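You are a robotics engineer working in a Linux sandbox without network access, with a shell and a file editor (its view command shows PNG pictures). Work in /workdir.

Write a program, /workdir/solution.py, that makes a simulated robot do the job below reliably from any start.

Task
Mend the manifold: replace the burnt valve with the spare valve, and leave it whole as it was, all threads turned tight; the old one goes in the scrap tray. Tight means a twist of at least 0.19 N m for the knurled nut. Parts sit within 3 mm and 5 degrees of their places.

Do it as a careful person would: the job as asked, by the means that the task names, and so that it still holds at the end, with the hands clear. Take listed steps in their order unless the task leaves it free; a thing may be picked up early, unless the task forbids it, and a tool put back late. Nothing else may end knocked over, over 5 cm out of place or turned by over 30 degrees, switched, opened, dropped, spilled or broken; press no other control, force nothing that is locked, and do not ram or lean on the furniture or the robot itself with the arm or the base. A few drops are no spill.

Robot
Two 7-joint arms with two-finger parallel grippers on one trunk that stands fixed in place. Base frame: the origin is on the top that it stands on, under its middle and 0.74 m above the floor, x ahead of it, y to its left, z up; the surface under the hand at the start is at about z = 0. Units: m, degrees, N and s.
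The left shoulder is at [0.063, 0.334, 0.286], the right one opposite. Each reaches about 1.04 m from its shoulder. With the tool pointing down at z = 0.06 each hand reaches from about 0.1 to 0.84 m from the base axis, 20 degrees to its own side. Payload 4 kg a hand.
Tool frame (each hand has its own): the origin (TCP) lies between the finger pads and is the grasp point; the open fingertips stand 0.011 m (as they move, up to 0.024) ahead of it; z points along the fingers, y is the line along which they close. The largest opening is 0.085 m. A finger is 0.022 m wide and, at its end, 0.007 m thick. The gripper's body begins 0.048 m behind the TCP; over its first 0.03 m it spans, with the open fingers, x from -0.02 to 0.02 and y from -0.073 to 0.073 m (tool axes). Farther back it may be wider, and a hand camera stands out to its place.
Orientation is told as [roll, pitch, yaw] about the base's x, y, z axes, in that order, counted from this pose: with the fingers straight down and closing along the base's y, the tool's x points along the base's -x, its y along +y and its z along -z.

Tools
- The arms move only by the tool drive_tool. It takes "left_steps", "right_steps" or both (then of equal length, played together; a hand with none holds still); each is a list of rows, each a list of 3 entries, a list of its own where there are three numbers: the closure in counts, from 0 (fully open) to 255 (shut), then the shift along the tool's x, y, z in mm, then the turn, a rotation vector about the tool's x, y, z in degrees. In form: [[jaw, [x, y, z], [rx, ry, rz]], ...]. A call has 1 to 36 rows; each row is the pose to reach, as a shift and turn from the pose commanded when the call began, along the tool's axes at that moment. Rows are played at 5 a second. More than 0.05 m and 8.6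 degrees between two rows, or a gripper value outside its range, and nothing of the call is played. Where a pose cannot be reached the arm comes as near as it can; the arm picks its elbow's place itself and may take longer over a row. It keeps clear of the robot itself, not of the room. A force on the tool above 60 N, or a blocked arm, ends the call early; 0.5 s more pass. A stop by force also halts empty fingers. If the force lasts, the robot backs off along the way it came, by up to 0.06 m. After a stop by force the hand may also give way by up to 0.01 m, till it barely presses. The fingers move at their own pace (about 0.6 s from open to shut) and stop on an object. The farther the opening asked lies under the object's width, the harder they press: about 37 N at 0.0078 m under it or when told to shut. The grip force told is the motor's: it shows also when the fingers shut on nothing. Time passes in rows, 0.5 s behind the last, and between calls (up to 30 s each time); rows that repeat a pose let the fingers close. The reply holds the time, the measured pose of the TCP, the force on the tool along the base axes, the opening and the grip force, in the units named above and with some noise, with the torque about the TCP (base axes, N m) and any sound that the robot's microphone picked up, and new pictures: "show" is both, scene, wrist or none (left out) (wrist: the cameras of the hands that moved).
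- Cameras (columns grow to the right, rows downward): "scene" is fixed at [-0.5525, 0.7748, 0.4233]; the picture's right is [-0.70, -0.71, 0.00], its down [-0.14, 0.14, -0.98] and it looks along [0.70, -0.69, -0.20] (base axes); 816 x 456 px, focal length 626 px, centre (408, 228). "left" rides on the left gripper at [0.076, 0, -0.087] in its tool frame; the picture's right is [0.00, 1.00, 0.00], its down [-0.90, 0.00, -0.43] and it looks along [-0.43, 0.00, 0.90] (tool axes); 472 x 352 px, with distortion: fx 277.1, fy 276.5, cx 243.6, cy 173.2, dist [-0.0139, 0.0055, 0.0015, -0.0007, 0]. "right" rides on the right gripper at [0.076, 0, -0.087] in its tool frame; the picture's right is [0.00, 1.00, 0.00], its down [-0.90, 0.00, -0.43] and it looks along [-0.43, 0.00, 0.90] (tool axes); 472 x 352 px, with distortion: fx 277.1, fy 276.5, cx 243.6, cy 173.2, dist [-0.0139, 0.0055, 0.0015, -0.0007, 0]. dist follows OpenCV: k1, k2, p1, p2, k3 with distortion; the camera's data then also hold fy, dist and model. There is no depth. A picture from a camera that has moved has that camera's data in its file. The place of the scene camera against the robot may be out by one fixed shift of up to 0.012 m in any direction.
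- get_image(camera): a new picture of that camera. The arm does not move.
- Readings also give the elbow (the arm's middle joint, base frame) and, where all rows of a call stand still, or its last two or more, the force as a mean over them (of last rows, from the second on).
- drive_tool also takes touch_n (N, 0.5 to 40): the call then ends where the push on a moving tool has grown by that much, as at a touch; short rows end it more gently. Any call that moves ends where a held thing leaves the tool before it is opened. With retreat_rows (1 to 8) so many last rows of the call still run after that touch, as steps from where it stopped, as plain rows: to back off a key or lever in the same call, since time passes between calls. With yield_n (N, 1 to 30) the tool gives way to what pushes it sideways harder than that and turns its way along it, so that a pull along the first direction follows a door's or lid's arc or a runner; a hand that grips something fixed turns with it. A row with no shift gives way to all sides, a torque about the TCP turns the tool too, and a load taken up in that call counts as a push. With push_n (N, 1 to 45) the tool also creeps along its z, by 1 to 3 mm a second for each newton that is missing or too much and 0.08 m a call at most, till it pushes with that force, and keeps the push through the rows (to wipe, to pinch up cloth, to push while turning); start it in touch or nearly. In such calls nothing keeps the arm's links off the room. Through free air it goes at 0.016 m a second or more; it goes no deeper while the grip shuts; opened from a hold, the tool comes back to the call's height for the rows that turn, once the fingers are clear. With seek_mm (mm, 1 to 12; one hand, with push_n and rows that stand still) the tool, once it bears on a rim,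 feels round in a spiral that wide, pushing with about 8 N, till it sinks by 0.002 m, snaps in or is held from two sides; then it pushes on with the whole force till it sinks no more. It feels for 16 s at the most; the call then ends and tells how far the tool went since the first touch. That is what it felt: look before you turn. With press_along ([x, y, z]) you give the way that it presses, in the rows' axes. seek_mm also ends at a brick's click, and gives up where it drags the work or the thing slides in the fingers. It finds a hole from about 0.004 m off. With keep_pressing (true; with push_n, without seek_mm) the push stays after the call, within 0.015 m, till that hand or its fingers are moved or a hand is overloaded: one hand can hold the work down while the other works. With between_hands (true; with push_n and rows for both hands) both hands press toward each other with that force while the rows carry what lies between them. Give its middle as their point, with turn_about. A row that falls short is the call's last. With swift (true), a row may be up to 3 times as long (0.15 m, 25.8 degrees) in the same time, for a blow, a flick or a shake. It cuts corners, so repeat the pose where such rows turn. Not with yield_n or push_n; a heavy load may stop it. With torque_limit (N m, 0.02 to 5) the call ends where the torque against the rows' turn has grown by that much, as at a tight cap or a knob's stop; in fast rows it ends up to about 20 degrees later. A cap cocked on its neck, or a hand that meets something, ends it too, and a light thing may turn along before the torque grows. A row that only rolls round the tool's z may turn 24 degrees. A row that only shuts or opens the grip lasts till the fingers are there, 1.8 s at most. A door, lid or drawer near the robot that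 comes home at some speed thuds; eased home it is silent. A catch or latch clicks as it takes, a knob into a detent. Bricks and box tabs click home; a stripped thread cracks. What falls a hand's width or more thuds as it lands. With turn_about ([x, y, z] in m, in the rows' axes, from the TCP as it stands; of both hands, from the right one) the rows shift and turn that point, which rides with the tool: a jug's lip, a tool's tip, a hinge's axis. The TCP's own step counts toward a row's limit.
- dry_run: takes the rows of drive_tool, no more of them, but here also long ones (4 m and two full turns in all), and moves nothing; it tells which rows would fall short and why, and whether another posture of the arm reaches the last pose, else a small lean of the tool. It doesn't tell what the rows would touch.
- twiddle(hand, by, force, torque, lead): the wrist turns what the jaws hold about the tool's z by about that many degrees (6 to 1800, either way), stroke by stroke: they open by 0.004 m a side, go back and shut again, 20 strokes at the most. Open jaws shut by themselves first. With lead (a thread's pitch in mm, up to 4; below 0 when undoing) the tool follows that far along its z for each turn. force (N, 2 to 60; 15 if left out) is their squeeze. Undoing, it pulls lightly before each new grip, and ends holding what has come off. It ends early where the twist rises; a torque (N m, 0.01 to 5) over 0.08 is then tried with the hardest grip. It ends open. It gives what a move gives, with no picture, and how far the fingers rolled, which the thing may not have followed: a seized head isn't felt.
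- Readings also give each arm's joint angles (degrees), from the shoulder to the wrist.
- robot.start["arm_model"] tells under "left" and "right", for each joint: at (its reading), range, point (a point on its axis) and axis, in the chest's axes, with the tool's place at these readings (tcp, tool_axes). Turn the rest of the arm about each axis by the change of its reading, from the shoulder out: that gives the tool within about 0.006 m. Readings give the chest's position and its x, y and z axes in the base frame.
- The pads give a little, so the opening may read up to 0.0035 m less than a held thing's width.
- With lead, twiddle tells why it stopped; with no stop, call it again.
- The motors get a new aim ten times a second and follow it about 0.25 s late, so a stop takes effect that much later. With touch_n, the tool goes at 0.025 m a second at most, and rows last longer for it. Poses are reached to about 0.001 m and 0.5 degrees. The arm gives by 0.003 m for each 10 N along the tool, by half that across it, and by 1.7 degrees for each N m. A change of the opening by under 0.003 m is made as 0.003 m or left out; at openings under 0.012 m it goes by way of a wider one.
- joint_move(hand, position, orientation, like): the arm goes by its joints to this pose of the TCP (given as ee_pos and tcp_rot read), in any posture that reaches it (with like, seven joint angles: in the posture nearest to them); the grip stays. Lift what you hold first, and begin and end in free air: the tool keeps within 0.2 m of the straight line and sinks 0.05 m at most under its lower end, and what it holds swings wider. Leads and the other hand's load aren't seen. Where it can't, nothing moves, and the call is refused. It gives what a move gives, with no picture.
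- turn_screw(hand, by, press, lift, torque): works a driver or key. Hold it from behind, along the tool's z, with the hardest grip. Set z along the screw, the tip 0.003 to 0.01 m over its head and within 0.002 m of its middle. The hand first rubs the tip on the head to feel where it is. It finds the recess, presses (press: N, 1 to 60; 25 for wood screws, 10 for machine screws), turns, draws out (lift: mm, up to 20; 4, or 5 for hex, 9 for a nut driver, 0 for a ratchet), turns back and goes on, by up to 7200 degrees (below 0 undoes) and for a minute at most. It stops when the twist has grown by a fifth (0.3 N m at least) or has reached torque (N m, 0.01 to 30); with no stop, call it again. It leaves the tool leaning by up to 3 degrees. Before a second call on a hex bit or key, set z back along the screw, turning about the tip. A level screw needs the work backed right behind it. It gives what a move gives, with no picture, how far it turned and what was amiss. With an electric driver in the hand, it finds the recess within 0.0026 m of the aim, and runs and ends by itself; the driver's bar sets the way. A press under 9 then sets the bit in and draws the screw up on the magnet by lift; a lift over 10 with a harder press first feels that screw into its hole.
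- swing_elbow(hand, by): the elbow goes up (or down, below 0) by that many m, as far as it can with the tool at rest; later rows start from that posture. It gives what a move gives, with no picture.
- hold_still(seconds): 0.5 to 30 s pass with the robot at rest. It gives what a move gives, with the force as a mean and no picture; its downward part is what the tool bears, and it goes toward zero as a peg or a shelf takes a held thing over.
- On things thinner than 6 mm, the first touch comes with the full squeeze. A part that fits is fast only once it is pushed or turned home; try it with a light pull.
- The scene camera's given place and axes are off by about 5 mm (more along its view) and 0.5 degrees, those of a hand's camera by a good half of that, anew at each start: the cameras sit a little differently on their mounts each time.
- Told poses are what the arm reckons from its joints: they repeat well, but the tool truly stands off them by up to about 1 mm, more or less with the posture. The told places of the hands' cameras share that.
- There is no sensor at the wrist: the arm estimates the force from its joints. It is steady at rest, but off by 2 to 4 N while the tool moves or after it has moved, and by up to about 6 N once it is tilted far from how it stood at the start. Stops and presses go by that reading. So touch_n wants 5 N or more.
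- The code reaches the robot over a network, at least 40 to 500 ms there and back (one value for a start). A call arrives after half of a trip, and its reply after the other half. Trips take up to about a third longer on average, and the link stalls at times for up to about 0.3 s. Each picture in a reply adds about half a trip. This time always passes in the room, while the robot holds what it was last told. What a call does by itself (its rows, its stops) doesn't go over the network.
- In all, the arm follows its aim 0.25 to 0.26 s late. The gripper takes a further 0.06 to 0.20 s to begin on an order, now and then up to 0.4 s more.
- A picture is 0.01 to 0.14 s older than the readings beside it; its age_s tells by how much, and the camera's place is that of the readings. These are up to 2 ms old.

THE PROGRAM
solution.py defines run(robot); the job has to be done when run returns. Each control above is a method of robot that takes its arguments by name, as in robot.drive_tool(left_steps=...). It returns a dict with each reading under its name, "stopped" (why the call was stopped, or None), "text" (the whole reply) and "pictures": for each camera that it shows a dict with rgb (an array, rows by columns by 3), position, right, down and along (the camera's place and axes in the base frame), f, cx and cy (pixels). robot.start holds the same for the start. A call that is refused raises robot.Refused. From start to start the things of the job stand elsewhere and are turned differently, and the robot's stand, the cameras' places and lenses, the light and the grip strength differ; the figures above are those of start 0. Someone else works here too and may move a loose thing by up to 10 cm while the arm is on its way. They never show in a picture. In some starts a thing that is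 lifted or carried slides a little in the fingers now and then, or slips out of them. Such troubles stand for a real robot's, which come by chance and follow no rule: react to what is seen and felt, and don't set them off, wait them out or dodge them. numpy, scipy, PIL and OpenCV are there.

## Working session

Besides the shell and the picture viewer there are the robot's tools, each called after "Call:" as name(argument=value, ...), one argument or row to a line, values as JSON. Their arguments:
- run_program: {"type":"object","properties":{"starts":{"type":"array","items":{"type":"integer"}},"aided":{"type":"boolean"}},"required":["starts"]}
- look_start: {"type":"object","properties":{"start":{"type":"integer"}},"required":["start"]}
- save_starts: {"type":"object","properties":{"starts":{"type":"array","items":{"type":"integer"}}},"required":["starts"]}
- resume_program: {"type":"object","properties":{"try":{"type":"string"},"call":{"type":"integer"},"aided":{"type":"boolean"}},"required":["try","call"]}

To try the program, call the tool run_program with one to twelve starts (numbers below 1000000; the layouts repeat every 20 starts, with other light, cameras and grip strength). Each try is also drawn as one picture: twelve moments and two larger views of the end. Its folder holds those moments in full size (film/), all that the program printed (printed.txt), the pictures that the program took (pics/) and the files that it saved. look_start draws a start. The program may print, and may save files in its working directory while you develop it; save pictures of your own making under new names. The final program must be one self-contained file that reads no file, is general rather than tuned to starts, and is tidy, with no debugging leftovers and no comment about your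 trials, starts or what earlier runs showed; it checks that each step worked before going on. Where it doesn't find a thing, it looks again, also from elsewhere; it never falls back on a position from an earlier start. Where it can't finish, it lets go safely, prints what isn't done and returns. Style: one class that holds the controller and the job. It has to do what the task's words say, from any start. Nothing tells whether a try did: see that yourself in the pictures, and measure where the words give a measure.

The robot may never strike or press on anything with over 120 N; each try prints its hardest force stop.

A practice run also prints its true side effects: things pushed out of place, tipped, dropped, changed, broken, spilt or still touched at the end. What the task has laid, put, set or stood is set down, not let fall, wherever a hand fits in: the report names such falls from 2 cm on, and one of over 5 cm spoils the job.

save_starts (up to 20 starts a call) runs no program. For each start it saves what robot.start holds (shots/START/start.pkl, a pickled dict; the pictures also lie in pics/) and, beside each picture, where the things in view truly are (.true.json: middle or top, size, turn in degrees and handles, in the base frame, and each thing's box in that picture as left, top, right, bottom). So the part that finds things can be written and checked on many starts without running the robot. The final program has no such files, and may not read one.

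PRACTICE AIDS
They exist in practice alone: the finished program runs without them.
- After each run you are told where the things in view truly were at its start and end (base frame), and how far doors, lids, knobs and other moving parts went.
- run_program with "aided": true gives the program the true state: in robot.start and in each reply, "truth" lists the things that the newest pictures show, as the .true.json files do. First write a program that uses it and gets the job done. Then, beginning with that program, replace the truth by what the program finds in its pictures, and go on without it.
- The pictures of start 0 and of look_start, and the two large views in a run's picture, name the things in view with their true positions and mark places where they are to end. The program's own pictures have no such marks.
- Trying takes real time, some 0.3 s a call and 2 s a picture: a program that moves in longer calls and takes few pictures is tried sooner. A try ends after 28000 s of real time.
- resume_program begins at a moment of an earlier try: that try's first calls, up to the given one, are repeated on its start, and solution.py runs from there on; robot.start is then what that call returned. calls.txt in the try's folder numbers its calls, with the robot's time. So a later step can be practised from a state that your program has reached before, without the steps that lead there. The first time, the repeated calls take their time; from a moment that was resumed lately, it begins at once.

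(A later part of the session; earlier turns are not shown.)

Call:
run_program(
  starts=[0,2,3,11,16,17],
  aided=true,
)

```text
start 0: the program ran to its end; ended at 210 s after 141 calls; force stops 0; side effects: valve new is still touched; picture: runs/010_start0/film.png
truly, at the start (base frame, m): grey valve middle [0.24, -0.161, 0.037], turned -90.0 degrees; spare valve middle [0.219, -0.52, 0.009], turned -152.0 degrees; feed plate middle [0.24, -0.144, 0.07], turned -90.0 degrees; grey valve middle [0.24, -0.161, 0.087], turned -90.0 degrees; end cover middle [0.24, -0.15, 0.104], turned -90.0 degrees; knurled nut middle [0.24, -0.122, 0.12], turned -90.0 degrees; knurled nut middle [0.24, -0.178, 0.12], turned -90.0 degrees; burnt valve middle [0.24, -0.161, 0.053], turned -90.0 degrees; valve leaflet middle [0.561, 0.025, 0.133], turned -97.0 degrees; scrap tray middle [0.27, 0.1, 0.015], turned -90.0 degrees
truly, at the end (base frame, m): grey valve middle [0.24, -0.161, 0.037], turned -90.0 degrees; spare valve middle [0.358, -0.222, 0.009], turned -91.0 degrees; feed plate middle [0.24, -0.144, 0.07], turned -90.0 degrees; grey valve middle [0.24, -0.161, 0.087], turned -90.0 degrees; end cover middle [0.24, -0.15, 0.104], turned -90.0 degrees; knurled nut middle [0.24, -0.122, 0.12], turned -90.0 degrees; knurled nut middle [0.24, -0.178, 0.12], turned -90.0 degrees; burnt valve middle [0.24, -0.161, 0.053], turned -90.0 degrees; scrap tray top [0.27, 0.1, 0.004], turned -90.0 degrees; valve leaflet middle [0.561, 0.025, 0.133], turned -97.0 degrees; scrap tray middle [0.27, 0.1, 0.015], turned -90.0 degrees
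53 94.1 Setback: something is in the way under the spare valve.
61 104.6 Setback: something is in the way under the spare valve.
69 115.0 Setback: something is in the way under the spare valve.
77 125.4 Setback: something is in the way under the spare valve.
85 135.8 Setback: something is in the way under the spare valve.
93 146.5 Setback: something is in the way under the spare valve.
101 156.8 Setback: something is in the way under the spare valve.
109 167.5 Setback: something is in the way under the spare valve.
117 178.2 Setback: something is in the way under the spare valve.
125 188.6 Setback: something is in the way under the spare valve.
133 199.0 Setback: something is in the way under the spare valve.
141 209.5 Setback: something is in the way under the spare valve.
141 209.5 Not done: laying the spare valve ready, unscrewing the first nut, unscrewing the second nut, taking off the end cover, taking off the grey valve, taki

start 2: the program ran to its end; ended at 762 s after 402 calls; force stops 0; side effects: none; picture: runs/010_start2/film.png
truly, at the start (base frame, m): grey valve middle [0.24, -0.161, 0.037], turned -90.0 degrees; spare valve middle [0.224, -0.343, 0.009], turned -28.0 degrees; feed plate middle [0.24, -0.144, 0.07], turned -90.0 degrees; grey valve middle [0.24, -0.161, 0.087], turned -90.0 degrees; end cover middle [0.24, -0.15, 0.104], turned -90.0 degrees; knurled nut middle [0.24, -0.122, 0.12], turned -90.0 degrees; knurled nut middle [0.24, -0.178, 0.12], turned -90.0 degrees; burnt valve middle [0.24, -0.161, 0.053], turned -90.0 degrees; scrap tray top [0.27, 0.1, 0.004], turned -90.0 degrees; valve leaflet middle [0.533, -0.007, 0.133], turned -91.0 degrees; scrap tray middle [0.27, 0.1, 0.015], turned -90.0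 degrees
truly, at the end (base frame, m): grey valve middle [0.24, -0.161, 0.037], turned -90.0 degrees; spare valve middle [0.241, -0.16, 0.053], turned -90.0 degrees; feed plate middle [0.24, -0.144, 0.07], turned -90.0 degrees; grey valve middle [0.241, -0.161, 0.087], turned -90.0 degrees; end cover middle [0.24, -0.151, 0.104], turned -90.0 degrees; knurled nut middle [0.24, -0.122, 0.12], turned -120.0 degrees; knurled nut middle [0.114, -0.098, 0.009], turned 17.0 degrees; burnt valve middle [0.271, 0.098, 0.013], turned 90.0 degrees; scrap tray top [0.27, 0.1, 0.004], turned -90.0 degrees; scrap tray middle [0.27, 0.1, 0.015], turned -90.0 degrees
187 399.2 Setback: the scrap tray was not found.
333 683.5 Setback: the second nut slipped out of the fingers.
353 707.1 Setback: the second nut sits askew in the fingers.
358 712.2 Setback: the second nut sits askew in the fingers.
364 718.7 Setback: the second nut sits askew in the fingers.
370 725.4 Setback: the second nut sits askew in the fingers.
376 732.0 Setback: the second nut sits askew in the fingers.
382 738.6 Setback: the second nut sits askew in the fingers.
388 745.4 Setback: the second nut sits askew in the fingers.
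402 762.0 Not done: screwing on the second nut.

start 3: the program ran to its end; ended at 709 s after 546 calls; force stops 0; side effects: none; picture: runs/010_start3/film.png
truly, at the start (base frame, m): grey valve middle [0.19, -0.061, 0.037], turned -90.0 degrees; spare valve middle [0.288, -0.257, 0.009], turned -108.0 degrees; feed plate middle [0.19, -0.044, 0.07], turned -90.0 degrees; grey valve middle [0.19, -0.061, 0.087], turned -90.0 degrees; end cover middle [0.19, -0.05, 0.104], turned -90.0 degrees; knurled nut middle [0.19, -0.022, 0.12], turned -90.0 degrees; knurled nut middle [0.19, -0.078, 0.12], turned -90.0 degrees; burnt valve middle [0.19, -0.061, 0.053], turned -90.0 degrees; scrap tray top [0.22, 0.2, 0.004], turned -90.0 degrees; valve leaflet middle [0.473, 0.071, 0.133], turned -86.0 degrees; scrap tray middle [0.22, 0.2, 0.015], turned -90.0 degrees
truly, at the end (base frame, m): grey valve middle [0.19, -0.061, 0.037], turned -90.0 degrees; spare valve middle [0.19, -0.061, 0.054], turned -90.0 degrees; feed plate middle [0.295, -0.112, 0.009], turned -90.0 degrees; grey valve middle [0.066, -0.19, 0.009], turned 0.0 degrees; end cover middle [0.297, 0.013, 0.008], turned -90.0 degrees; knurled nut middle [0.069, -0.106, 0.009], turned 14.0 degrees; knurled nut middle [0.19, -0.19, 0.009], turned 15.0 degrees; burnt valve middle [0.229, 0.187, 0.013], turned -90.0 degrees; scrap tray top [0.22, 0.2, 0.004], turned -90.0 degrees; valve leaflet middle [0.473, 0.071, 0.133], turned -86.0 degrees; scrap tray middle [0.22, 0.2, 0.015], turned -90.0 degrees
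131 321.5 Setback: the feed plate is not seen on top of the stack.
257 457.4 Setback: the feed plate does not lie still.
314 506.8 Setback: the feed plate does not lie still.
373 558.3 Setback: the feed plate does not lie still.
431 608.8 Setback: the feed plate does not lie still.
488 658.3 Setback: the feed plate does not lie still.
545 707.9 Setback: the feed plate does not lie still.
546 709.2 Not done: fitting the feed plate, fitting the grey valve, fitting the end cover, screwing on the first nut, screwing on the second nut.

start 11: the program ran to its end; ended at 620 s after 335 calls; force stops 0; side effects: none; picture: runs/010_start11/film.png
truly, at the start (base frame, m): grey valve middle [0.24, -0.11, 0.037], turned -90.0 degrees; spare valve middle [0.48, -0.254, 0.009], turned 158.0 degrees; feed plate middle [0.24, -0.094, 0.07], turned -90.0 degrees; grey valve middle [0.24, -0.111, 0.087], turned -90.0 degrees; end cover middle [0.24, -0.1, 0.104], turned -90.0 degrees; knurled nut middle [0.24, -0.072, 0.12], turned -90.0 degrees; knurled nut middle [0.24, -0.128, 0.12], turned -90.0 degrees; burnt valve middle [0.24, -0.11, 0.053], turned -90.0 degrees; scrap tray top [0.27, 0.15, 0.004], turned -90.0 degrees; valve leaflet middle [0.583, 0.04, 0.133], turned -86.0 degrees; scrap tray middle [0.27, 0.15, 0.015], turned -90.0 degrees
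truly, at the end (base frame, m): grey valve middle [0.24, -0.111, 0.037], turned -90.0 degrees; spare valve middle [0.116, -0.117, 0.009], turned -90.0 degrees; feed plate middle [0.24, -0.094, 0.071], turned -90.0 degrees; grey valve middle [0.201, -0.286, 0.009], turned -90.0 degrees; end cover middle [0.356, -0.215, 0.008], turned -90.0 degrees; knurled nut middle [0.357, -0.106, 0.009], turned 135.0 degrees; knurled nut middle [0.356, -0.035, 0.009], turned 135.0 degrees; burnt valve middle [0.24, -0.111, 0.054], turned -90.0 degrees; scrap tray top [0.27, 0.15, 0.004], turned -90.0 degrees
147 350.0 Setback: the feed plate is not seen on top of the stack.
182 397.4 Setback: the feed plate was not found.
219 450.6 Setback: the feed plate was not found.
257 508.6 Setback: the feed plate was not found.
295 562.6 Setback: the feed plate was not found.
334 619.4 Setback: the feed plate was not found.
335 620.3 Not done: taking off the feed plate, scrapping the burnt valve, fitting the spare valve, fitting the feed plate, fitting the grey valve, fitting the e

start 16: the program ran to its end; ended at 843 s after 389 calls; force stops 0; side effects: none; picture: runs/010_start16/film.png
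truly, at the start (base frame, m): grey valve middle [0.24, -0.061, 0.037], turned -90.0 degrees; spare valve middle [0.163, -0.295, 0.009], turned -70.0 degrees; feed plate middle [0.24, -0.044, 0.07], turned -90.0 degrees; grey valve middle [0.24, -0.061, 0.087], turned -90.0 degrees; end cover middle [0.24, -0.05, 0.104], turned -90.0 degrees; knurled nut middle [0.24, -0.022, 0.12], turned -90.0 degrees; knurled nut middle [0.24, -0.078, 0.12], turned -90.0 degrees; burnt valve middle [0.24, -0.061, 0.053], turned -90.0 degrees; scrap tray top [0.27, 0.2, 0.004], turned -90.0 degrees; valve leaflet middle [0.625, -0.102, 0.133], turned -81.0 degrees; scrap tray middle [0.27, 0.2, 0.015], turned -90.0 degrees
truly, at the end (base frame, m): grey valve middle [0.24, -0.061, 0.037], turned -90.0 degrees; spare valve middle [0.241, -0.061, 0.053], turned -90.0 degrees; feed plate middle [0.241, -0.045, 0.07], turned -90.0 degrees; grey valve middle [0.24, -0.061, 0.087], turned -90.0 degrees; end cover middle [0.241, -0.05, 0.104], turned -90.0 degrees; knurled nut middle [0.24, -0.022, 0.12], turned -114.0 degrees; knurled nut middle [0.24, -0.078, 0.12], turned -122.0 degrees; burnt valve middle [0.268, 0.199, 0.013], turned -90.0 degrees; scrap tray top [0.27, 0.2, 0.004], turned -90.0 degrees; scrap tray middle [0.27, 0.2, 0.015], turned -90.0 degrees; valve leaflet middle [0.625, -0.102, 0.133], turned -81.0 degrees
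220 425.0 Setback: the scrap tray was not found.
389 843.2 The manifold is mended.

start 17: the program ran to its end; ended at 563 s after 306 calls; force stops 0; side effects: none; picture: runs/010_start17/film.png
truly, at the start (base frame, m): grey valve middle [0.24, 0.039, 0.037], turned -90.0 degrees; spare valve middle [0.156, -0.162, 0.009], turned -15.0 degrees; feed plate middle [0.24, 0.056, 0.07], turned -90.0 degrees; grey valve middle [0.24, 0.039, 0.087], turned -90.0 degrees; end cover middle [0.24, 0.05, 0.104], turned -90.0 degrees; knurled nut middle [0.24, 0.078, 0.12], turned -90.0 degrees; knurled nut middle [0.24, 0.022, 0.12], turned -90.0 degrees; burnt valve middle [0.24, 0.039, 0.053], turned -90.0 degrees; scrap tray top [0.27, 0.3, 0.004], turned -90.0 degrees; valve leaflet middle [0.589, 0.149, 0.133], turned -103.0 degrees; scrap tray middle [0.27, 0.3, 0.015], turned -90.0 degrees
truly, at the end (base frame, m): grey valve middle [0.24, 0.039, 0.037], turned -90.0 degrees; spare valve middle [0.156, -0.162, 0.009], turned -15.0 degrees; feed plate middle [0.24, 0.056, 0.071], turned -90.0 degrees; grey valve middle [0.356, -0.08, 0.009], turned -90.0 degrees; end cover middle [0.127, 0.061, 0.008], turned -90.0 degrees; knurled nut middle [0.367, 0.05, 0.009], turned -13.0 degrees; knurled nut middle [0.343, 0.135, 0.009], turned -10.0 degrees; burnt valve middle [0.24, 0.039, 0.054], turned -90.0 degrees; scrap tray top [0.27, 0.3, 0.004], turned -90.0 degrees; scrap tray middle [0.27, 0.3, 0.015], turned -90.0 degrees
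130 319.4 Setback: the feed plate is not seen on top of the stack.
164 366.3 Setback: the feed plate was not found.
199 417.0 Setback: the feed plate was not found.
235 467.6 Setback: the feed plate was not found.
271 515.5 Setback: the feed plate was not found.
305 561.8 Setback: the feed plate was not found.
306 562.7 Not done: taking off the feed plate, scrapping the burnt valve, fitting the spare valve, fitting the feed plate, fitting the grey valve, fitting the e
```

```bash
cd /workdir && ls && cat build.sh && cat src/a_head.py src/b_motion.py
```

```text
aid.py
base.py
build.sh
c2.py
colstat.py
crop.py
e1.py
e2.py
e3.py
e4.py
e5.py
final.py
geo.py
lg.py
mont.py
pics
runs
shots
solution.py
src
start0
t1.py
t2.py
t3.py
tv.py
v
#!/bin/bash
cd /workdir; cat src/a_head.py src/b_motion.py src/c_vision.py src/d_find.py src/e_job.py > final.py
if [ "$1" = final ]; then cp final.py solution.py; else cat final.py src/z_dev.py $2 > solution.py; fi
python3 -c "import solution"
"""Mends the valve manifold: takes the stack apart, swaps the burnt valve for the spare, and rebuilds it.

Poses are 4 x 4 matrices in the base frame. A hand's frame has its origin at the TCP, z pointing back up
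the fingers and the camera on its -x side. A plate's frame has its origin on its underside, midway between
the rod holes, and x pointing to its fittings. Lengths are in metres and angles in degrees.
"""
from itertools import product
from types import SimpleNamespace as Record

import cv2
import numpy as np
from numpy.linalg import inv, norm
from scipy.optimize import least_squares
from scipy.spatial.transform import Rotation

TOOL_AXES = np.diag([-1.0, 1.0, -1.0])
TABLE, GREY, DARK, BLUE, GREEN, BROWN, BRASS, RED, HIDDEN, MIXED = range(10)
LIKENESS = np.array([  # rows: the colour expected; columns: the label seen
    [1.0, 0.1, 0.2, 0.0, 0.0, 0.5, 0.0, 0.7, 0.6],
    [0.0, 1.0, 0.3, 0.0, 0.0, 0.0, 0.0, 0.0, 0.4],
    [0.0, 0.3, 1.0, 0.1, 0.1, 0.3, 0.0, 0.0, 0.4],
    [0.0, 0.0, 0.2, 1.0, 0.0, 0.0, 0.0, 0.0, 0.4],
    [0.0, 0.0, 0.2, 0.0, 1.0, 0.0, 0.0, 0.0, 0.4],
    [0.0, 0.0, 0.4, 0.0, 0.0, 1.0, 0.7, 0.2, 0.4],
    [0.0, 0.0, 0.1, 0.0, 0.0, 0.5, 1.0, 0.0, 0.4],
    [0.0, 0.0, 0.1, 0.0, 0.0, 0.2, 0.0, 1.0, 0.4],
    [0.0, 0.0, 0.0, 0.0, 0.0, 0.0, 0.0, 0.0, 0.0],
    [0.0, 0.9, 0.9, 1.0, 0.3, 1.0, 0.9, 0.1, 0.4]])

ROD_OFFSET = 0.028
ROD_TIP = 0.124
STACK_FOOT = 0.028
PLATE_PITCH = 0.017
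COVER_TOP = 0.112
NUT_HEIGHT = 0.017
TRAY_FLOOR = 0.004
STACK = ("lower valve", "burnt valve", "feed plate", "grey valve", "end cover")
NUTS = {"first nut": ROD_OFFSET, "second nut": -ROD_OFFSET}
THREAD_PITCH = 0.001
THREAD_START = 0.118    # where a nut's underside rests on the rod before it is turned
TIGHT = 0.35            # N m, with a good margin over the twist asked for

SHOULDERS = {"left": np.array([0.06, 0.33, 0.286]), "right": np.array([0.06, -0.33, 0.286])}
WRIST = 0.31            # from the TCP back to the wrist's centre
FINGERTIP = 0.0225      # from the TCP to the tips of the fingers while they hold a part
CARRY = 0.18            # the TCP's height over the table's things
HIGH = 0.36             # and over anything tall
STROKE = 240
CELL = 0.004
GRID_X, GRID_Y = np.arange(-0.1, 0.8, CELL), np.arange(-0.85, 0.85, CELL)
POSTS = [("right", 0.28, -0.6, 90), ("left", 0.28, 0.2, 90), ("left", 0.28, 0.06, 90), ("left", 0.28, -0.12, 90),
         ("left", 0.26, -0.28, 90), ("left", 0.46, -0.1, 150), ("left", 0.46, 0.3, 180), ("left", 0.3, 0.1, 230),
         ("right", 0.46, -0.5, 150), ("right", 0.36, -0.3, 270), ("left", 0.3, 0.55, 90)]


def pose(xyz=(0.0, 0.0, 0.0), yaw=0.0, pitch=0.0, roll=0.0):
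    frame = np.eye(4)
    frame[:3, :3] = Rotation.from_euler("xyz", [roll, pitch, yaw], degrees=True).as_matrix()
    frame[:3, 3] = xyz
    return frame


def twist(vector):
    """The pose of a shift followed by a rotation vector."""
    frame = pose(vector[:3])
    frame[:3, :3] = Rotation.from_rotvec(vector[3:], degrees=True).as_matrix()
    return frame


def turn_of(frame):
    return Rotation.from_matrix(frame[:3, :3]).as_rotvec(degrees=True)


def heading(frame):
    return np.degrees(np.arctan2(-frame[0, 1], frame[1, 1]))


def tilt(frame):
    return np.degrees(np.arccos(np.clip(frame[2, 2], -1, 1)))


def wrapped(angle):
    return (angle + 180) % 360 - 180


def placed(frame, points):
    return points @ frame[:3, :3].T + frame[:3, 3]


def raised(frame, by):
    return pose((0, 0, by)) @ frame


def backed(hand, height):
    """A hand's pose drawn back along its fingers until the TCP is at that height."""
    return hand @ pose((0, 0, (height - hand[2, 3]) / hand[2, 2]))


def apart(first, second):
    """The distance and the angle between two poses."""
    return norm(first[:3, 3] - second[:3, 3]), norm(turn_of(inv(first) @ second))


def block(x0, x1, half_width, z0, z1, colour, y=0.0, sharp=True):
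    outline = [(x0, y - half_width), (x1, y - half_width), (x1, y + half_width), (x0, y + half_width)]
    return Record(outline=np.array(outline), z0=z0, z1=z1, colour=colour, sharp=sharp)


def disc(x, radius, z0, z1, colour, y=0.0, sharp=True):
    angles = np.linspace(0, 2 * np.pi, 20, endpoint=False)
    outline = np.stack([x + radius * np.cos(angles), y + radius * np.sin(angles)], axis=1)
    return Record(outline=outline, z0=z0, z1=z1, colour=colour, sharp=sharp)


def moved(prisms, x, z):
    return [Record(**{**vars(p), "outline": p.outline + (x, 0), "z0": p.z0 + z, "z1": p.z1 + z}) for p in prisms]


def plate(colour, coil=None, fittings=()):
    """A plate of the stack as prisms, its body first. Prisms without height are holes."""
    top = 0.0158
    prisms = [block(-0.042, 0.042, 0.021, 0, top, colour)]
    prisms += [disc(x, 0.0035, z, z, None) for x in (-ROD_OFFSET, ROD_OFFSET) for z in (0, top)]
    if fittings:
        prisms += [disc(x, 0.0055, top, top + 0.0009, DARK) for x in (-0.01315, 0, 0.01315)]
        prisms += [block(0.042, 0.054, 0.005, 0.003, 0.013, MIXED, y, sharp=False) for y in fittings]
    if coil:
        prisms += [block(-0.0717, -0.042, 0.0168, 0, 0.014, coil),
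                   block(-0.075, -0.0717, 0.006, 0.005, 0.011, None, sharp=False)]
    return prisms


TWO_FITTINGS = (-0.009, 0.009)
NUT = [disc(0, 0.0134, 0.0068, NUT_HEIGHT, BRASS), disc(0, 0.007, 0, 0.0068, BRASS),
       disc(0, 0.0033, NUT_HEIGHT, NUT_HEIGHT, None), disc(0, 0.0033, 0, 0, None)]
SHAPES = {
    "lower valve": plate(GREY, DARK, TWO_FITTINGS),
    "grey valve": plate(GREY, DARK, TWO_FITTINGS),
    "spare valve": plate(BLUE, DARK, TWO_FITTINGS),
    "burnt valve": plate(MIXED, BROWN, TWO_FITTINGS),
    "feed plate": plate(GREEN, None, (0.0,)),
    "end cover": plate(GREY),
    "first nut": NUT,
    "second nut": NUT,
    "scrap tray": [block(-0.09, 0.09, 0.055, 0, 0.03, RED)],
}
SHAPES["manifold"] = (
    [block(-0.0745, 0.0745, 0.0445, 0, 0.008, GREY), block(-0.042, 0.042, 0.021, 0.008, STACK_FOOT, DARK)]
    + [p for level, name in enumerate(STACK) for p in moved(SHAPES[name], 0, STACK_FOOT + level * PLATE_PITCH)]
    + [p for x in NUTS.values() for p in moved(NUT, x, COVER_TOP)])


class ManifoldMender:
    """The controller and the job. A step that goes amiss raises RuntimeError and is then tried anew."""

    def __init__(self, robot):
        self.robot = robot
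        self.reply = robot.start
        self.side = "left"
        self.aims = {side: self.pose_in(robot.start, side) for side in SHOULDERS}
        self.jaws = {side: 0 for side in SHOULDERS}
        self.mounts = {side: np.eye(4) for side in SHOULDERS}
        self.tints = {}
        self.models = {name: self.build_model(prisms) for name, prisms in SHAPES.items()}
        self.cells = np.stack(np.meshgrid(GRID_X, GRID_Y, [0.0], indexing="ij"), axis=-1)[:, :, 0]
        self.ground = np.zeros(self.cells.shape[:2], bool)
        self.places = {}
        self.seats = {}
        self.held = None
        self.grip = None
        self.flip = 0

    # ------------------------------------------------------------------ moving an arm

    @staticmethod
    def pose_in(reply, side):
        roll, pitch, yaw = reply[side + "_tcp_rot"]
        return pose(reply[side + "_ee_pos"], yaw, pitch, roll)

    @property
    def hand(self):
        return self.pose_in(self.reply, self.side)

    @property
    def aim(self):
        return self.aims[self.side]

    @property
    def opening(self):
        return self.reply[self.side + "_opening"]

    @staticmethod
    def jaw_for(opening):
        return round(float(np.interp(opening, (0, 0.0184, 0.0312, 0.0524, 0.0684, 0.0853), (255, 200, 160, 100, 50, 0))))

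    @staticmethod
    def middle_yaw(side, hand):
        """The hand's heading at which the last joint is in the middle of its range."""
        outward = hand[..., :3, 3] + WRIST * hand[..., :3, 2] - SHOULDERS[side]
        return 180 + np.degrees(np.arctan2(outward[..., 1], outward[..., 0]))

    def path(self, start, end, step=0.04, turn=8.0):
        """Poses along a straight way, on which the hand turns through its range and never across its stop."""
        middles = [self.middle_yaw(self.side, frame) for frame in (start, end)]
        yaws = np.array([middle + wrapped(heading(frame) - middle) for middle, frame in zip(middles, (start, end))])
        leans = np.array([turn_of(pose(yaw=-yaw) @ frame) for yaw, frame in zip(yaws, (start, end))])
        places = np.array([start[:3, 3], end[:3, 3]])
        angle = abs(yaws[1] - yaws[0]) + norm(leans[1] - leans[0])
        count = int(np.ceil(max(norm(places[1] - places[0]) / step, angle / turn, 1)))
        mixes = [np.array([1 - share, share]) for share in np.arange(1, count + 1) / count]
        return [pose(mix @ places, mix @ yaws) @ twist(np.r_[0, 0, 0, mix @ leans]) for mix in mixes]

    def rows(self, frames, jaws=None):
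        rows, turn = [], np.zeros(3)
        for frame, jaw in zip(frames, jaws or [self.jaws[self.side]] * len(frames)):
            change = inv(self.aim) @ frame
            previous, turn = turn, turn_of(change)
            if norm(turn - previous) > 180:
                turn = turn * (1 - 360 / norm(turn))
            rows.append([jaw, (TOOL_AXES @ change[:3, 3] * 1000).tolist(), (TOOL_AXES @ turn).tolist()])
        return rows

    def drive(self, frames, jaws=None, **options):
        """Plays poses in one call and keeps track of the pose commanded; tells whether a touch ended it."""
        start, end = self.aim, frames[-1].copy()
        rows = self.rows(frames, jaws)
        self.reply = self.robot.drive_tool(**{self.side + "_steps": rows}, **options)
        self.jaws[self.side] = rows[-1][0]
        stop = self.reply["stopped"] or ""
        touched = "row's line" in stop
        if touched:
            way = end[:3, 3] - start[:3, 3]
            end[:3, 3] = start[:3, 3] + way * ((self.hand - start)[:3, 3] @ way) / (way @ way + 1e-12)
        self.aims[self.side] = self.hand if (stop and not touched) or "push_n" in options else end
        if self.held and (self.opening < 0.012 or "left the tool" in stop):
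            name, self.held = self.held, None
            self.places[name] = self.hand @ self.grip
            raise RuntimeError(f"the {name} slipped out of the fingers")
        if stop and not options.keys() & {"touch_n", "push_n"}:
            raise RuntimeError("the arm was stopped: " + stop)
        return bool(stop)

    def move(self, target, step=0.04):
        """Goes straight to a pose through free air."""
        for _ in range(3):
            frames = self.path(self.aim, target, step)
            for first in range(0, len(frames), 30):
                self.drive(frames[first:first + 30])
            distance, angle = apart(self.hand, target)
            if distance < 0.0017 and angle < 1:
                return
            self.aims[self.side] = self.hand
        if distance > 0.004 or angle > 2:
            raise RuntimeError("the hand did not get where it was sent")

    def feel_to(self, target, force, step=0.004):
        """Goes straight towards a pose until something is touched; tells whether anything was."""
        return self.drive(self.path(self.aim, target, step)[:36], touch_n=force)

    def open_to(self, opening):
        self.held = None
        self.drive([self.aim], [self.jaw_for(opening)])

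    def close_on(self, name, width):
        self.drive([self.aim], [255])
        if not -0.004 < self.opening - width < 0.002:
            raise RuntimeError(f"the fingers did not close on the {name}")
        self.held, self.grip = name, inv(self.hand) @ self.places[name]

    def rise(self):
        if self.aim[2, 3] < CARRY - 0.002:
            self.move(backed(self.aim, CARRY), 0.015 if self.held else 0.03)

    def travel(self, target):
        """Goes to a pose at carrying height or above: straight if the way is clear, else over everything."""
        self.rise()
        way = np.array(self.path(self.aim, target, 0.02, 15))
        room = self.clearance(way, self.hand_points(self.opening, self.held), self.obstacles(self.held))
        if room.min() < min(0.012, room[0], room[-1]) or room.min() == 0:
            self.move(backed(self.aim, max(HIGH, self.aim[2, 3])))
            self.move(backed(target, max(HIGH, target[2, 3])))
        self.move(target)

    def reaches(self, *targets):
        """Whether the working arm can go through these poses from where it is."""
        stations = [self.aim, *targets]
        frames = [frame for start, end in zip(stations, targets) for frame in self.path(start, end, 0.15, 30)]
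        return "every row is in reach" in self.robot.dry_run(**{self.side + "_steps": self.rows(frames)})["text"]

    @staticmethod
    def rest_pose(side):
        return next(pose((x, y, HIGH), yaw) for owner, x, y, yaw in POSTS if owner == side)

    def use(self, side):
        """Makes an arm the working one, after the other has gone out of the way."""
        if side != self.side:
            self.travel(self.rest_pose(self.side))
            self.side = side

    def unfold_arms(self):
        """Lifts both hands and brings the arms into their plain posture, elbows up."""
        for self.side in ("left", "right"):
            if self.aim[2, 3] < HIGH + 0.02:
                self.drive(self.path(self.aim, backed(self.aim, HIGH + 0.02)))
        for self.side in ("right", "left"):
            rest = self.rest_pose(self.side)
            middle = self.middle_yaw(self.side, rest)
            last = wrapped(middle - heading(rest)) * (1 if self.side == "left" else -1)
            self.reply = self.robot.joint_move(hand=self.side, position=rest[:3, 3].tolist(),
                                               orientation=[0, 0, heading(rest)],
                                               like=[180 - middle, 0, 0, 90, 0, 90, last])
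            self.aims[self.side] = self.hand
```

```bash
cd /workdir && cat src/c_vision.py
```

```text
    # ------------------------------------------------------------------ models

    @staticmethod
    def build_model(prisms):
        """Samples a shape's edges and faces, and keeps its solids as half-spaces."""
        up = np.array([0.0, 0.0, 1.0])
        edges, faces, solids = [], [], []
        for prism in prisms:
            corners = np.pad(prism.outline, ((0, 0), (0, 1)))
            sides = np.roll(corners, -1, axis=0) - corners
            lengths = norm(sides, axis=1)
            tangents = sides / lengths[:, None]
            outward = np.cross(tangents, up)
            solid = prism.z1 > prism.z0
            offsets = (outward * corners).sum(axis=1)
            for corner, side, length, tangent, out in zip(corners, sides, lengths, tangents, outward):
                count = max(1, round(length / 0.003))
                for point in corner + side * (np.arange(count)[:, None] + 0.5) / count:
                    if prism.sharp:
                        edges.append((point + prism.z1 * up, tangent, up, out if solid else -up))
                    if prism.sharp and prism.z1 - prism.z0 > 0.002:
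                        edges.append((point + prism.z0 * up, tangent, -up, out))
                    if prism.colour and prism.z1 - prism.z0 > 0.005:
                        faces += [(*point[:2], z, *out, prism.colour)
                                  for z in np.linspace(prism.z0, prism.z1, 4)[1:3]]
            if solid:
                solids.append((np.vstack([outward, up, -up]), np.r_[offsets, prism.z1, -prism.z0]))
            if prism.colour:
                low, high = corners.min(axis=0), corners.max(axis=0)
                counts = np.clip(np.round((high - low) / 0.006), 3, 14)
                grid = product(*[low[i] + (high - low)[i] * (np.arange(counts[i]) + 0.5) / counts[i] for i in (0, 1)])
                for x, y in grid:
                    if (outward @ (x, y, 0) < offsets - 0.0015).all():
                        faces += [(x, y, prism.z1, *up, prism.colour), (x, y, prism.z0, *-up, prism.colour)]
        faces = np.array(faces)
        for hole in (p for p in prisms if p.z0 == p.z1):
            middle = np.r_[hole.outline.mean(axis=0), hole.z0]
            faces = faces[norm(faces[:, :3] - middle, axis=1) > 0.005]
        corners = np.array([(*xy, z) for p in prisms for xy in p.outline for z in (p.z0, p.z1)])
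        return Record(edges=np.array(edges), points=faces[:, :3], normals=faces[:, 3:6],
                      colours=faces[:, 6].astype(int), solids=solids, corners=corners)

    @staticmethod
    def unobstructed(model, points, eye):
        """Which points of a model the model itself does not hide from an eye given in its frame."""
        seen = np.ones(len(points), bool)
        for normals, offsets in model.solids:
            outside = points @ normals.T - offsets + 0.0001
            rate = (eye - points) @ normals.T
            crossing = -outside / np.where(np.abs(rate) < 1e-12, 1e-12, rate)
            enter = np.where(rate < 0, crossing, 0).max(axis=1)
            leave = np.where(rate >= 0, crossing, 1).min(axis=1)
            seen &= np.maximum(enter, 0) >= leave
        return seen

    # ------------------------------------------------------------------ pictures

    def make_view(self, side, reply):
        """A hand camera's picture, with every pixel sorted by its colour against the table's."""
        picture = reply["pictures"][side]
        camera = pose(picture["position"])
        camera[:3, :3] = Rotation.from_matrix(
            np.transpose([picture["right"], picture["down"], picture["along"]])).as_matrix()
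        view = Record(side=side, camera=camera, hand=self.pose_in(reply, side), lens=picture)
        rgb = np.asarray(picture["rgb"], np.float32)
        logs = np.log(cv2.GaussianBlur(rgb, (0, 0), 0.8) + 8)
        tint = np.dstack([logs.mean(axis=2), logs[..., 0] - logs[..., 1], logs[..., 2] - logs[..., 1]])
        fingers = self.finger_mask(view, reply[side + "_opening"], rgb.shape[:2])
        table = self.table_tint(view, tint, fingers)
        light, red, blue = np.moveaxis(tint - table, 2, 0)
        cool = cv2.GaussianBlur(blue - 0.6 * red, (0, 0), 1.0)
        glare = (rgb[..., 0] > 228) & (light > 0.15)
        view.labels = np.select(
            [fingers, red > 0.9, blue - red > 0.9, (red < -0.6) & (blue < -0.1), (blue < -0.9) & (light > -1.7),
             light < -1.45, cool > 0.05, glare, cool < -0.2, light > -0.8],
            [HIDDEN, RED, BLUE, GREEN, BRASS, DARK, GREY, BRASS, BROWN, TABLE], DARK).astype(np.uint8)
        balanced = cv2.GaussianBlur(rgb, (0, 0), 0.6) / np.exp(table[0] + [table[1], 0, table[2]]).astype(np.float32)
        view.tone = balanced @ np.float32([[1 / 3, 1, -0.6], [1 / 3, -1, -0.6], [1 / 3, 0, 1.2]])
        return view

    def finger_mask(self, view, opening, shape):
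        mask = np.zeros(shape, np.uint8)
        inner, outer = opening / 2 - 0.0005, opening / 2 + 0.012
        for sign in (-1, 1):
            pad = [(x, sign * y, z) for x, y, z in product((-0.013, 0.013), (inner, outer), (-0.025, 0.016))]
            links = [(x, sign * y, z) for x in (-0.02, 0.02)
                     for y, z in ((inner + 0.004, 0.016), (outer + 0.006, 0.0), (0.075, 0.035), (0.075, 0.07), (0.01, 0.06))]
            for piece in (pad, links):
                pixels = self.project(view, placed(view.hand, np.array(piece)))
                cv2.fillConvexPoly(mask, cv2.convexHull(np.round(pixels).astype(np.int32)), 1)
        return cv2.dilate(mask, np.ones((5, 5), np.uint8)) > 0

    def table_tint(self, view, tint, fingers):
        """The table's brightness and tint in this picture: the commonest ones where the table must be."""
        estimate = self.tints.get(view.side)
        if estimate is None:
            ground = np.array(list(product(np.arange(0.1, 0.36, 0.005), np.arange(-0.7, 0.7, 0.005), [0.0])))
            pixels = self.project(view, ground)
            usable = self.sample(~fingers, pixels, False)
            estimate = np.median([self.sample(tint[..., i], pixels, 0)[usable] for i in range(3)], axis=1)
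        values = tint[~fingers][::7]
        for _ in range(6):
            alike = (np.abs(values - estimate) < (0.5, 0.03, 0.04)).all(axis=1)
            if alike.sum() > 300:
                estimate = np.median(values[alike], axis=0)
        self.tints.setdefault(view.side, estimate)
        return estimate

    def project(self, view, points, mount=None):
        camera = view.camera @ (self.mounts[view.side] if mount is None else mount)
        x, y, z = np.moveaxis((points - camera[:3, 3]) @ camera[:3, :3], -1, 0)
        x, y = (np.clip(value / np.maximum(z, 1e-4), -3, 3) for value in (x, y))
        lens = view.lens
        k1, k2, p1, p2, k3 = lens.get("dist", np.zeros(5))
        r2 = np.minimum(x * x + y * y, 2)
        gain = 1 + r2 * (k1 + r2 * (k2 + r2 * k3))
        column = lens["f"] * (x * gain + 2 * p1 * x * y + p2 * (r2 + 2 * x * x)) + lens["cx"]
        row = lens.get("fy", lens["f"]) * (y * gain + p1 * (r2 + 2 * y * y) + 2 * p2 * x * y) + lens["cy"]
        return np.stack([column, row], axis=-1) - 0.5

    @staticmethod
    def sample(image, pixels, outside):
        column, row = np.moveaxis(np.round(pixels).astype(int), -1, 0)
        inside = (column >= 0) & (column < image.shape[1]) & (row >= 0) & (row < image.shape[0])
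        return np.where(inside, image[row * inside, column * inside], outside)

    def eye(self, view, frame):
        return (inv(frame) @ view.camera @ self.mounts[view.side])[:3, 3]

    # ------------------------------------------------------------------ fitting models to pictures

    def match_edges(self, view, model, frame, reach):
        """For each visible point of the model's outline, the nearest strong edge across it."""
        eye = self.eye(view, frame)
        points, tangents, first, second = np.moveaxis(model.edges, 1, 0)
        outline = (((eye - points) * first).sum(axis=1) > 0) != (((eye - points) * second).sum(axis=1) > 0)
        outline &= self.sample(view.labels, self.project(view, placed(frame, points)), HIDDEN) != HIDDEN
        outline[outline] = self.unobstructed(model, points[outline], eye)
        if not outline.any():
            return None
        points = points[outline]
        pixels = self.project(view, placed(frame, points))
        along = self.project(view, placed(frame, points + 0.0005 * tangents[outline])) - pixels
        along /= norm(along, axis=1, keepdims=True) + 1e-9
        across = along[:, ::-1] * (1, -1)
        steps = np.arange(-reach - 1, reach + 1.1, 0.5)
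        lines = pixels[:, None] + across[:, None] * steps[:, None]
        profile = sum(cv2.remap(view.tone, np.float32(lines + k * along[:, None]), None, cv2.INTER_LINEAR,
                                borderMode=cv2.BORDER_REPLICATE) for k in (-0.8, 0, 0.8)) / 3
        slope = norm(profile[:, 2:] - profile[:, :-2], axis=2)
        before, here, after = slope[:, :-2], slope[:, 1:-1], slope[:, 2:]
        peaks = np.where((here >= before) & (here > after), here, 0)
        best = np.arange(len(points)), np.argmax(peaks * np.exp(-(steps[2:-2] / reach) ** 2), axis=1)
        bend = np.minimum(before[best] - 2 * here[best] + after[best], -1e-9)
        offsets = steps[2:-2][best[1]] + np.clip(0.25 * (before[best] - after[best]) / bend, -0.25, 0.25)
        weights = np.clip((peaks[best] - 0.02) / 0.06, 0, 1)
        return Record(view=view, points=points, across=across, offsets=offsets, weights=weights,
                      targets=pixels + across * offsets[:, None])

    def fit(self, views, name, frame, slack, reaches=(6, 4, 2.5, 2), calibrate=False):
        """Moves a model until its outline lies on the pictures' edges; gives its pose and the share that fits.

        slack is how far the pose may be out along and about its own axes. With calibrate, the
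        camera's seat on its mount is fitted as well.
        """
        model, side = self.models[name], views[0].side
        scale = np.r_[slack, np.repeat([0.004, 0.5], 3) * calibrate]
        free = scale > 0
        mount = self.mounts[side]

        def unpack(values):
            change = np.zeros(12)
            change[free] = values * scale[free]
            return frame @ twist(change[:6]), mount @ twist(change[6:])

        def misfit(values, matches, soft):
            trial, seat = unpack(values)
            errors = np.concatenate([
                ((self.project(m.view, placed(trial, m.points), seat) - m.targets) * m.across).sum(axis=1)
                for m in matches])
            weights = np.concatenate([m.weights for m in matches])
            return np.r_[np.sign(errors) * np.sqrt(weights * np.log1p((errors / soft) ** 2)), values]

        values, fitted = np.zeros(free.sum()), frame
        for reach in (*reaches, None):
            matches = [m for m in (self.match_edges(view, model, fitted, reach or 2) for view in views) if m]
            if not matches:
                return fitted, 0.0
            if reach:
                values = least_squares(misfit, values, args=(matches, reach / 4), xtol=1e-3, ftol=1e-4).x
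                fitted, self.mounts[side] = unpack(values)
        return fitted, np.concatenate([(np.abs(m.offsets) < 1) & (m.weights > 0.2) for m in matches]).mean()

    @staticmethod
    def agreement(labels, colours):
        """How well sampled labels (..., points) bear out the colours expected there, from 0 to 1."""
        weights = 1 / np.sqrt(np.bincount(colours)[colours])
        return LIKENESS[colours, labels] @ (weights / weights.sum())

    def colour_match(self, view, name, frame):
        """How well the picture bears out the colours of a model's visible surface."""
        model, eye = self.models[name], self.eye(view, frame)
        facing = ((eye - model.points) * model.normals).sum(axis=1) > 0.5 * norm(eye - model.points, axis=1)
        facing &= self.unobstructed(model, model.points, eye)
        labels = self.sample(view.labels, self.project(view, placed(frame, model.points[facing])), HIDDEN)
        seen = labels != HIDDEN
        if seen.sum() <= 0.5 * len(seen):
            return 0.0
        return self.agreement(labels[seen], model.colours[facing][seen])

    def scan(self, view, labels, name, rest, places):
        """Tries a model, lying as in rest, at every place and heading; gives the few poses whose colours fit best."""
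        model = self.models[name]
        on_top = (model.normals @ rest[2, :3] > 0.7) & self.unobstructed(model, model.points, 9 * rest[2, :3])
        corners = placed(rest, model.corners)
        on_top &= placed(rest, model.points)[:, 2] > corners[:, 2].max() - 0.04
        points, colours = placed(rest, model.points[on_top]), model.colours[on_top]
        low, high = corners.min(axis=0) - 0.01, corners.max(axis=0) + 0.01
        rim = [(x, y, 0.006) for x, y in product(*np.linspace(low[:2], high[:2], 8).T)
               if x in (low[0], high[0]) or y in (low[1], high[1])]
        common = np.flatnonzero(np.bincount(colours) > 0.15 * len(colours))
        core = np.array(list(product((-0.005, 0.005), (-0.005, 0.005), [points[:, 2].max()])))
        middles = self.sample(labels, self.project(view, places[:, None] + core), HIDDEN)
        places = places[LIKENESS[common].max(axis=0)[middles].mean(axis=1) > 0.6]
        if not len(places):
            return []
        stride = 1 + len(points) // 120
        points, colours = np.vstack([points[::stride], rim]), np.r_[colours[::stride], [TABLE] * len(rim)]
        yaws = np.arange(0, 1 if name in NUTS and abs(rest[2, 2]) > 0.9 else 360, 10)
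        scores = np.array([self.agreement(self.sample(
            labels, self.project(view, places[:, None] + placed(pose(yaw=yaw), points)), HIDDEN), colours)
            for yaw in yaws])
        best = []
        while len(best) < 3 and scores.max() > 0.6:
            turn, place = np.unravel_index(scores.argmax(), scores.shape)
            best.append(pose(places[place], yaws[turn]) @ rest)
            scores[np.ix_(np.abs(wrapped(yaws - yaws[turn])) < 45, norm(places - places[place], axis=1) < 0.02)] = 0
        return best

    def refine(self, view, name, frame, slack):
        """Fits a pose that is within about 6 mm; gives it with how well edges and colours bear it out."""
        reach = np.clip(0.006 * view.lens["f"] / norm(self.eye(view, frame)), 4, 14)
        frame, edges = self.fit([view], name, frame, slack, (reach, 0.6 * reach, max(2, 0.3 * reach), 2))
        return Record(frame=frame, edges=edges, colours=self.colour_match(view, name, frame))
```

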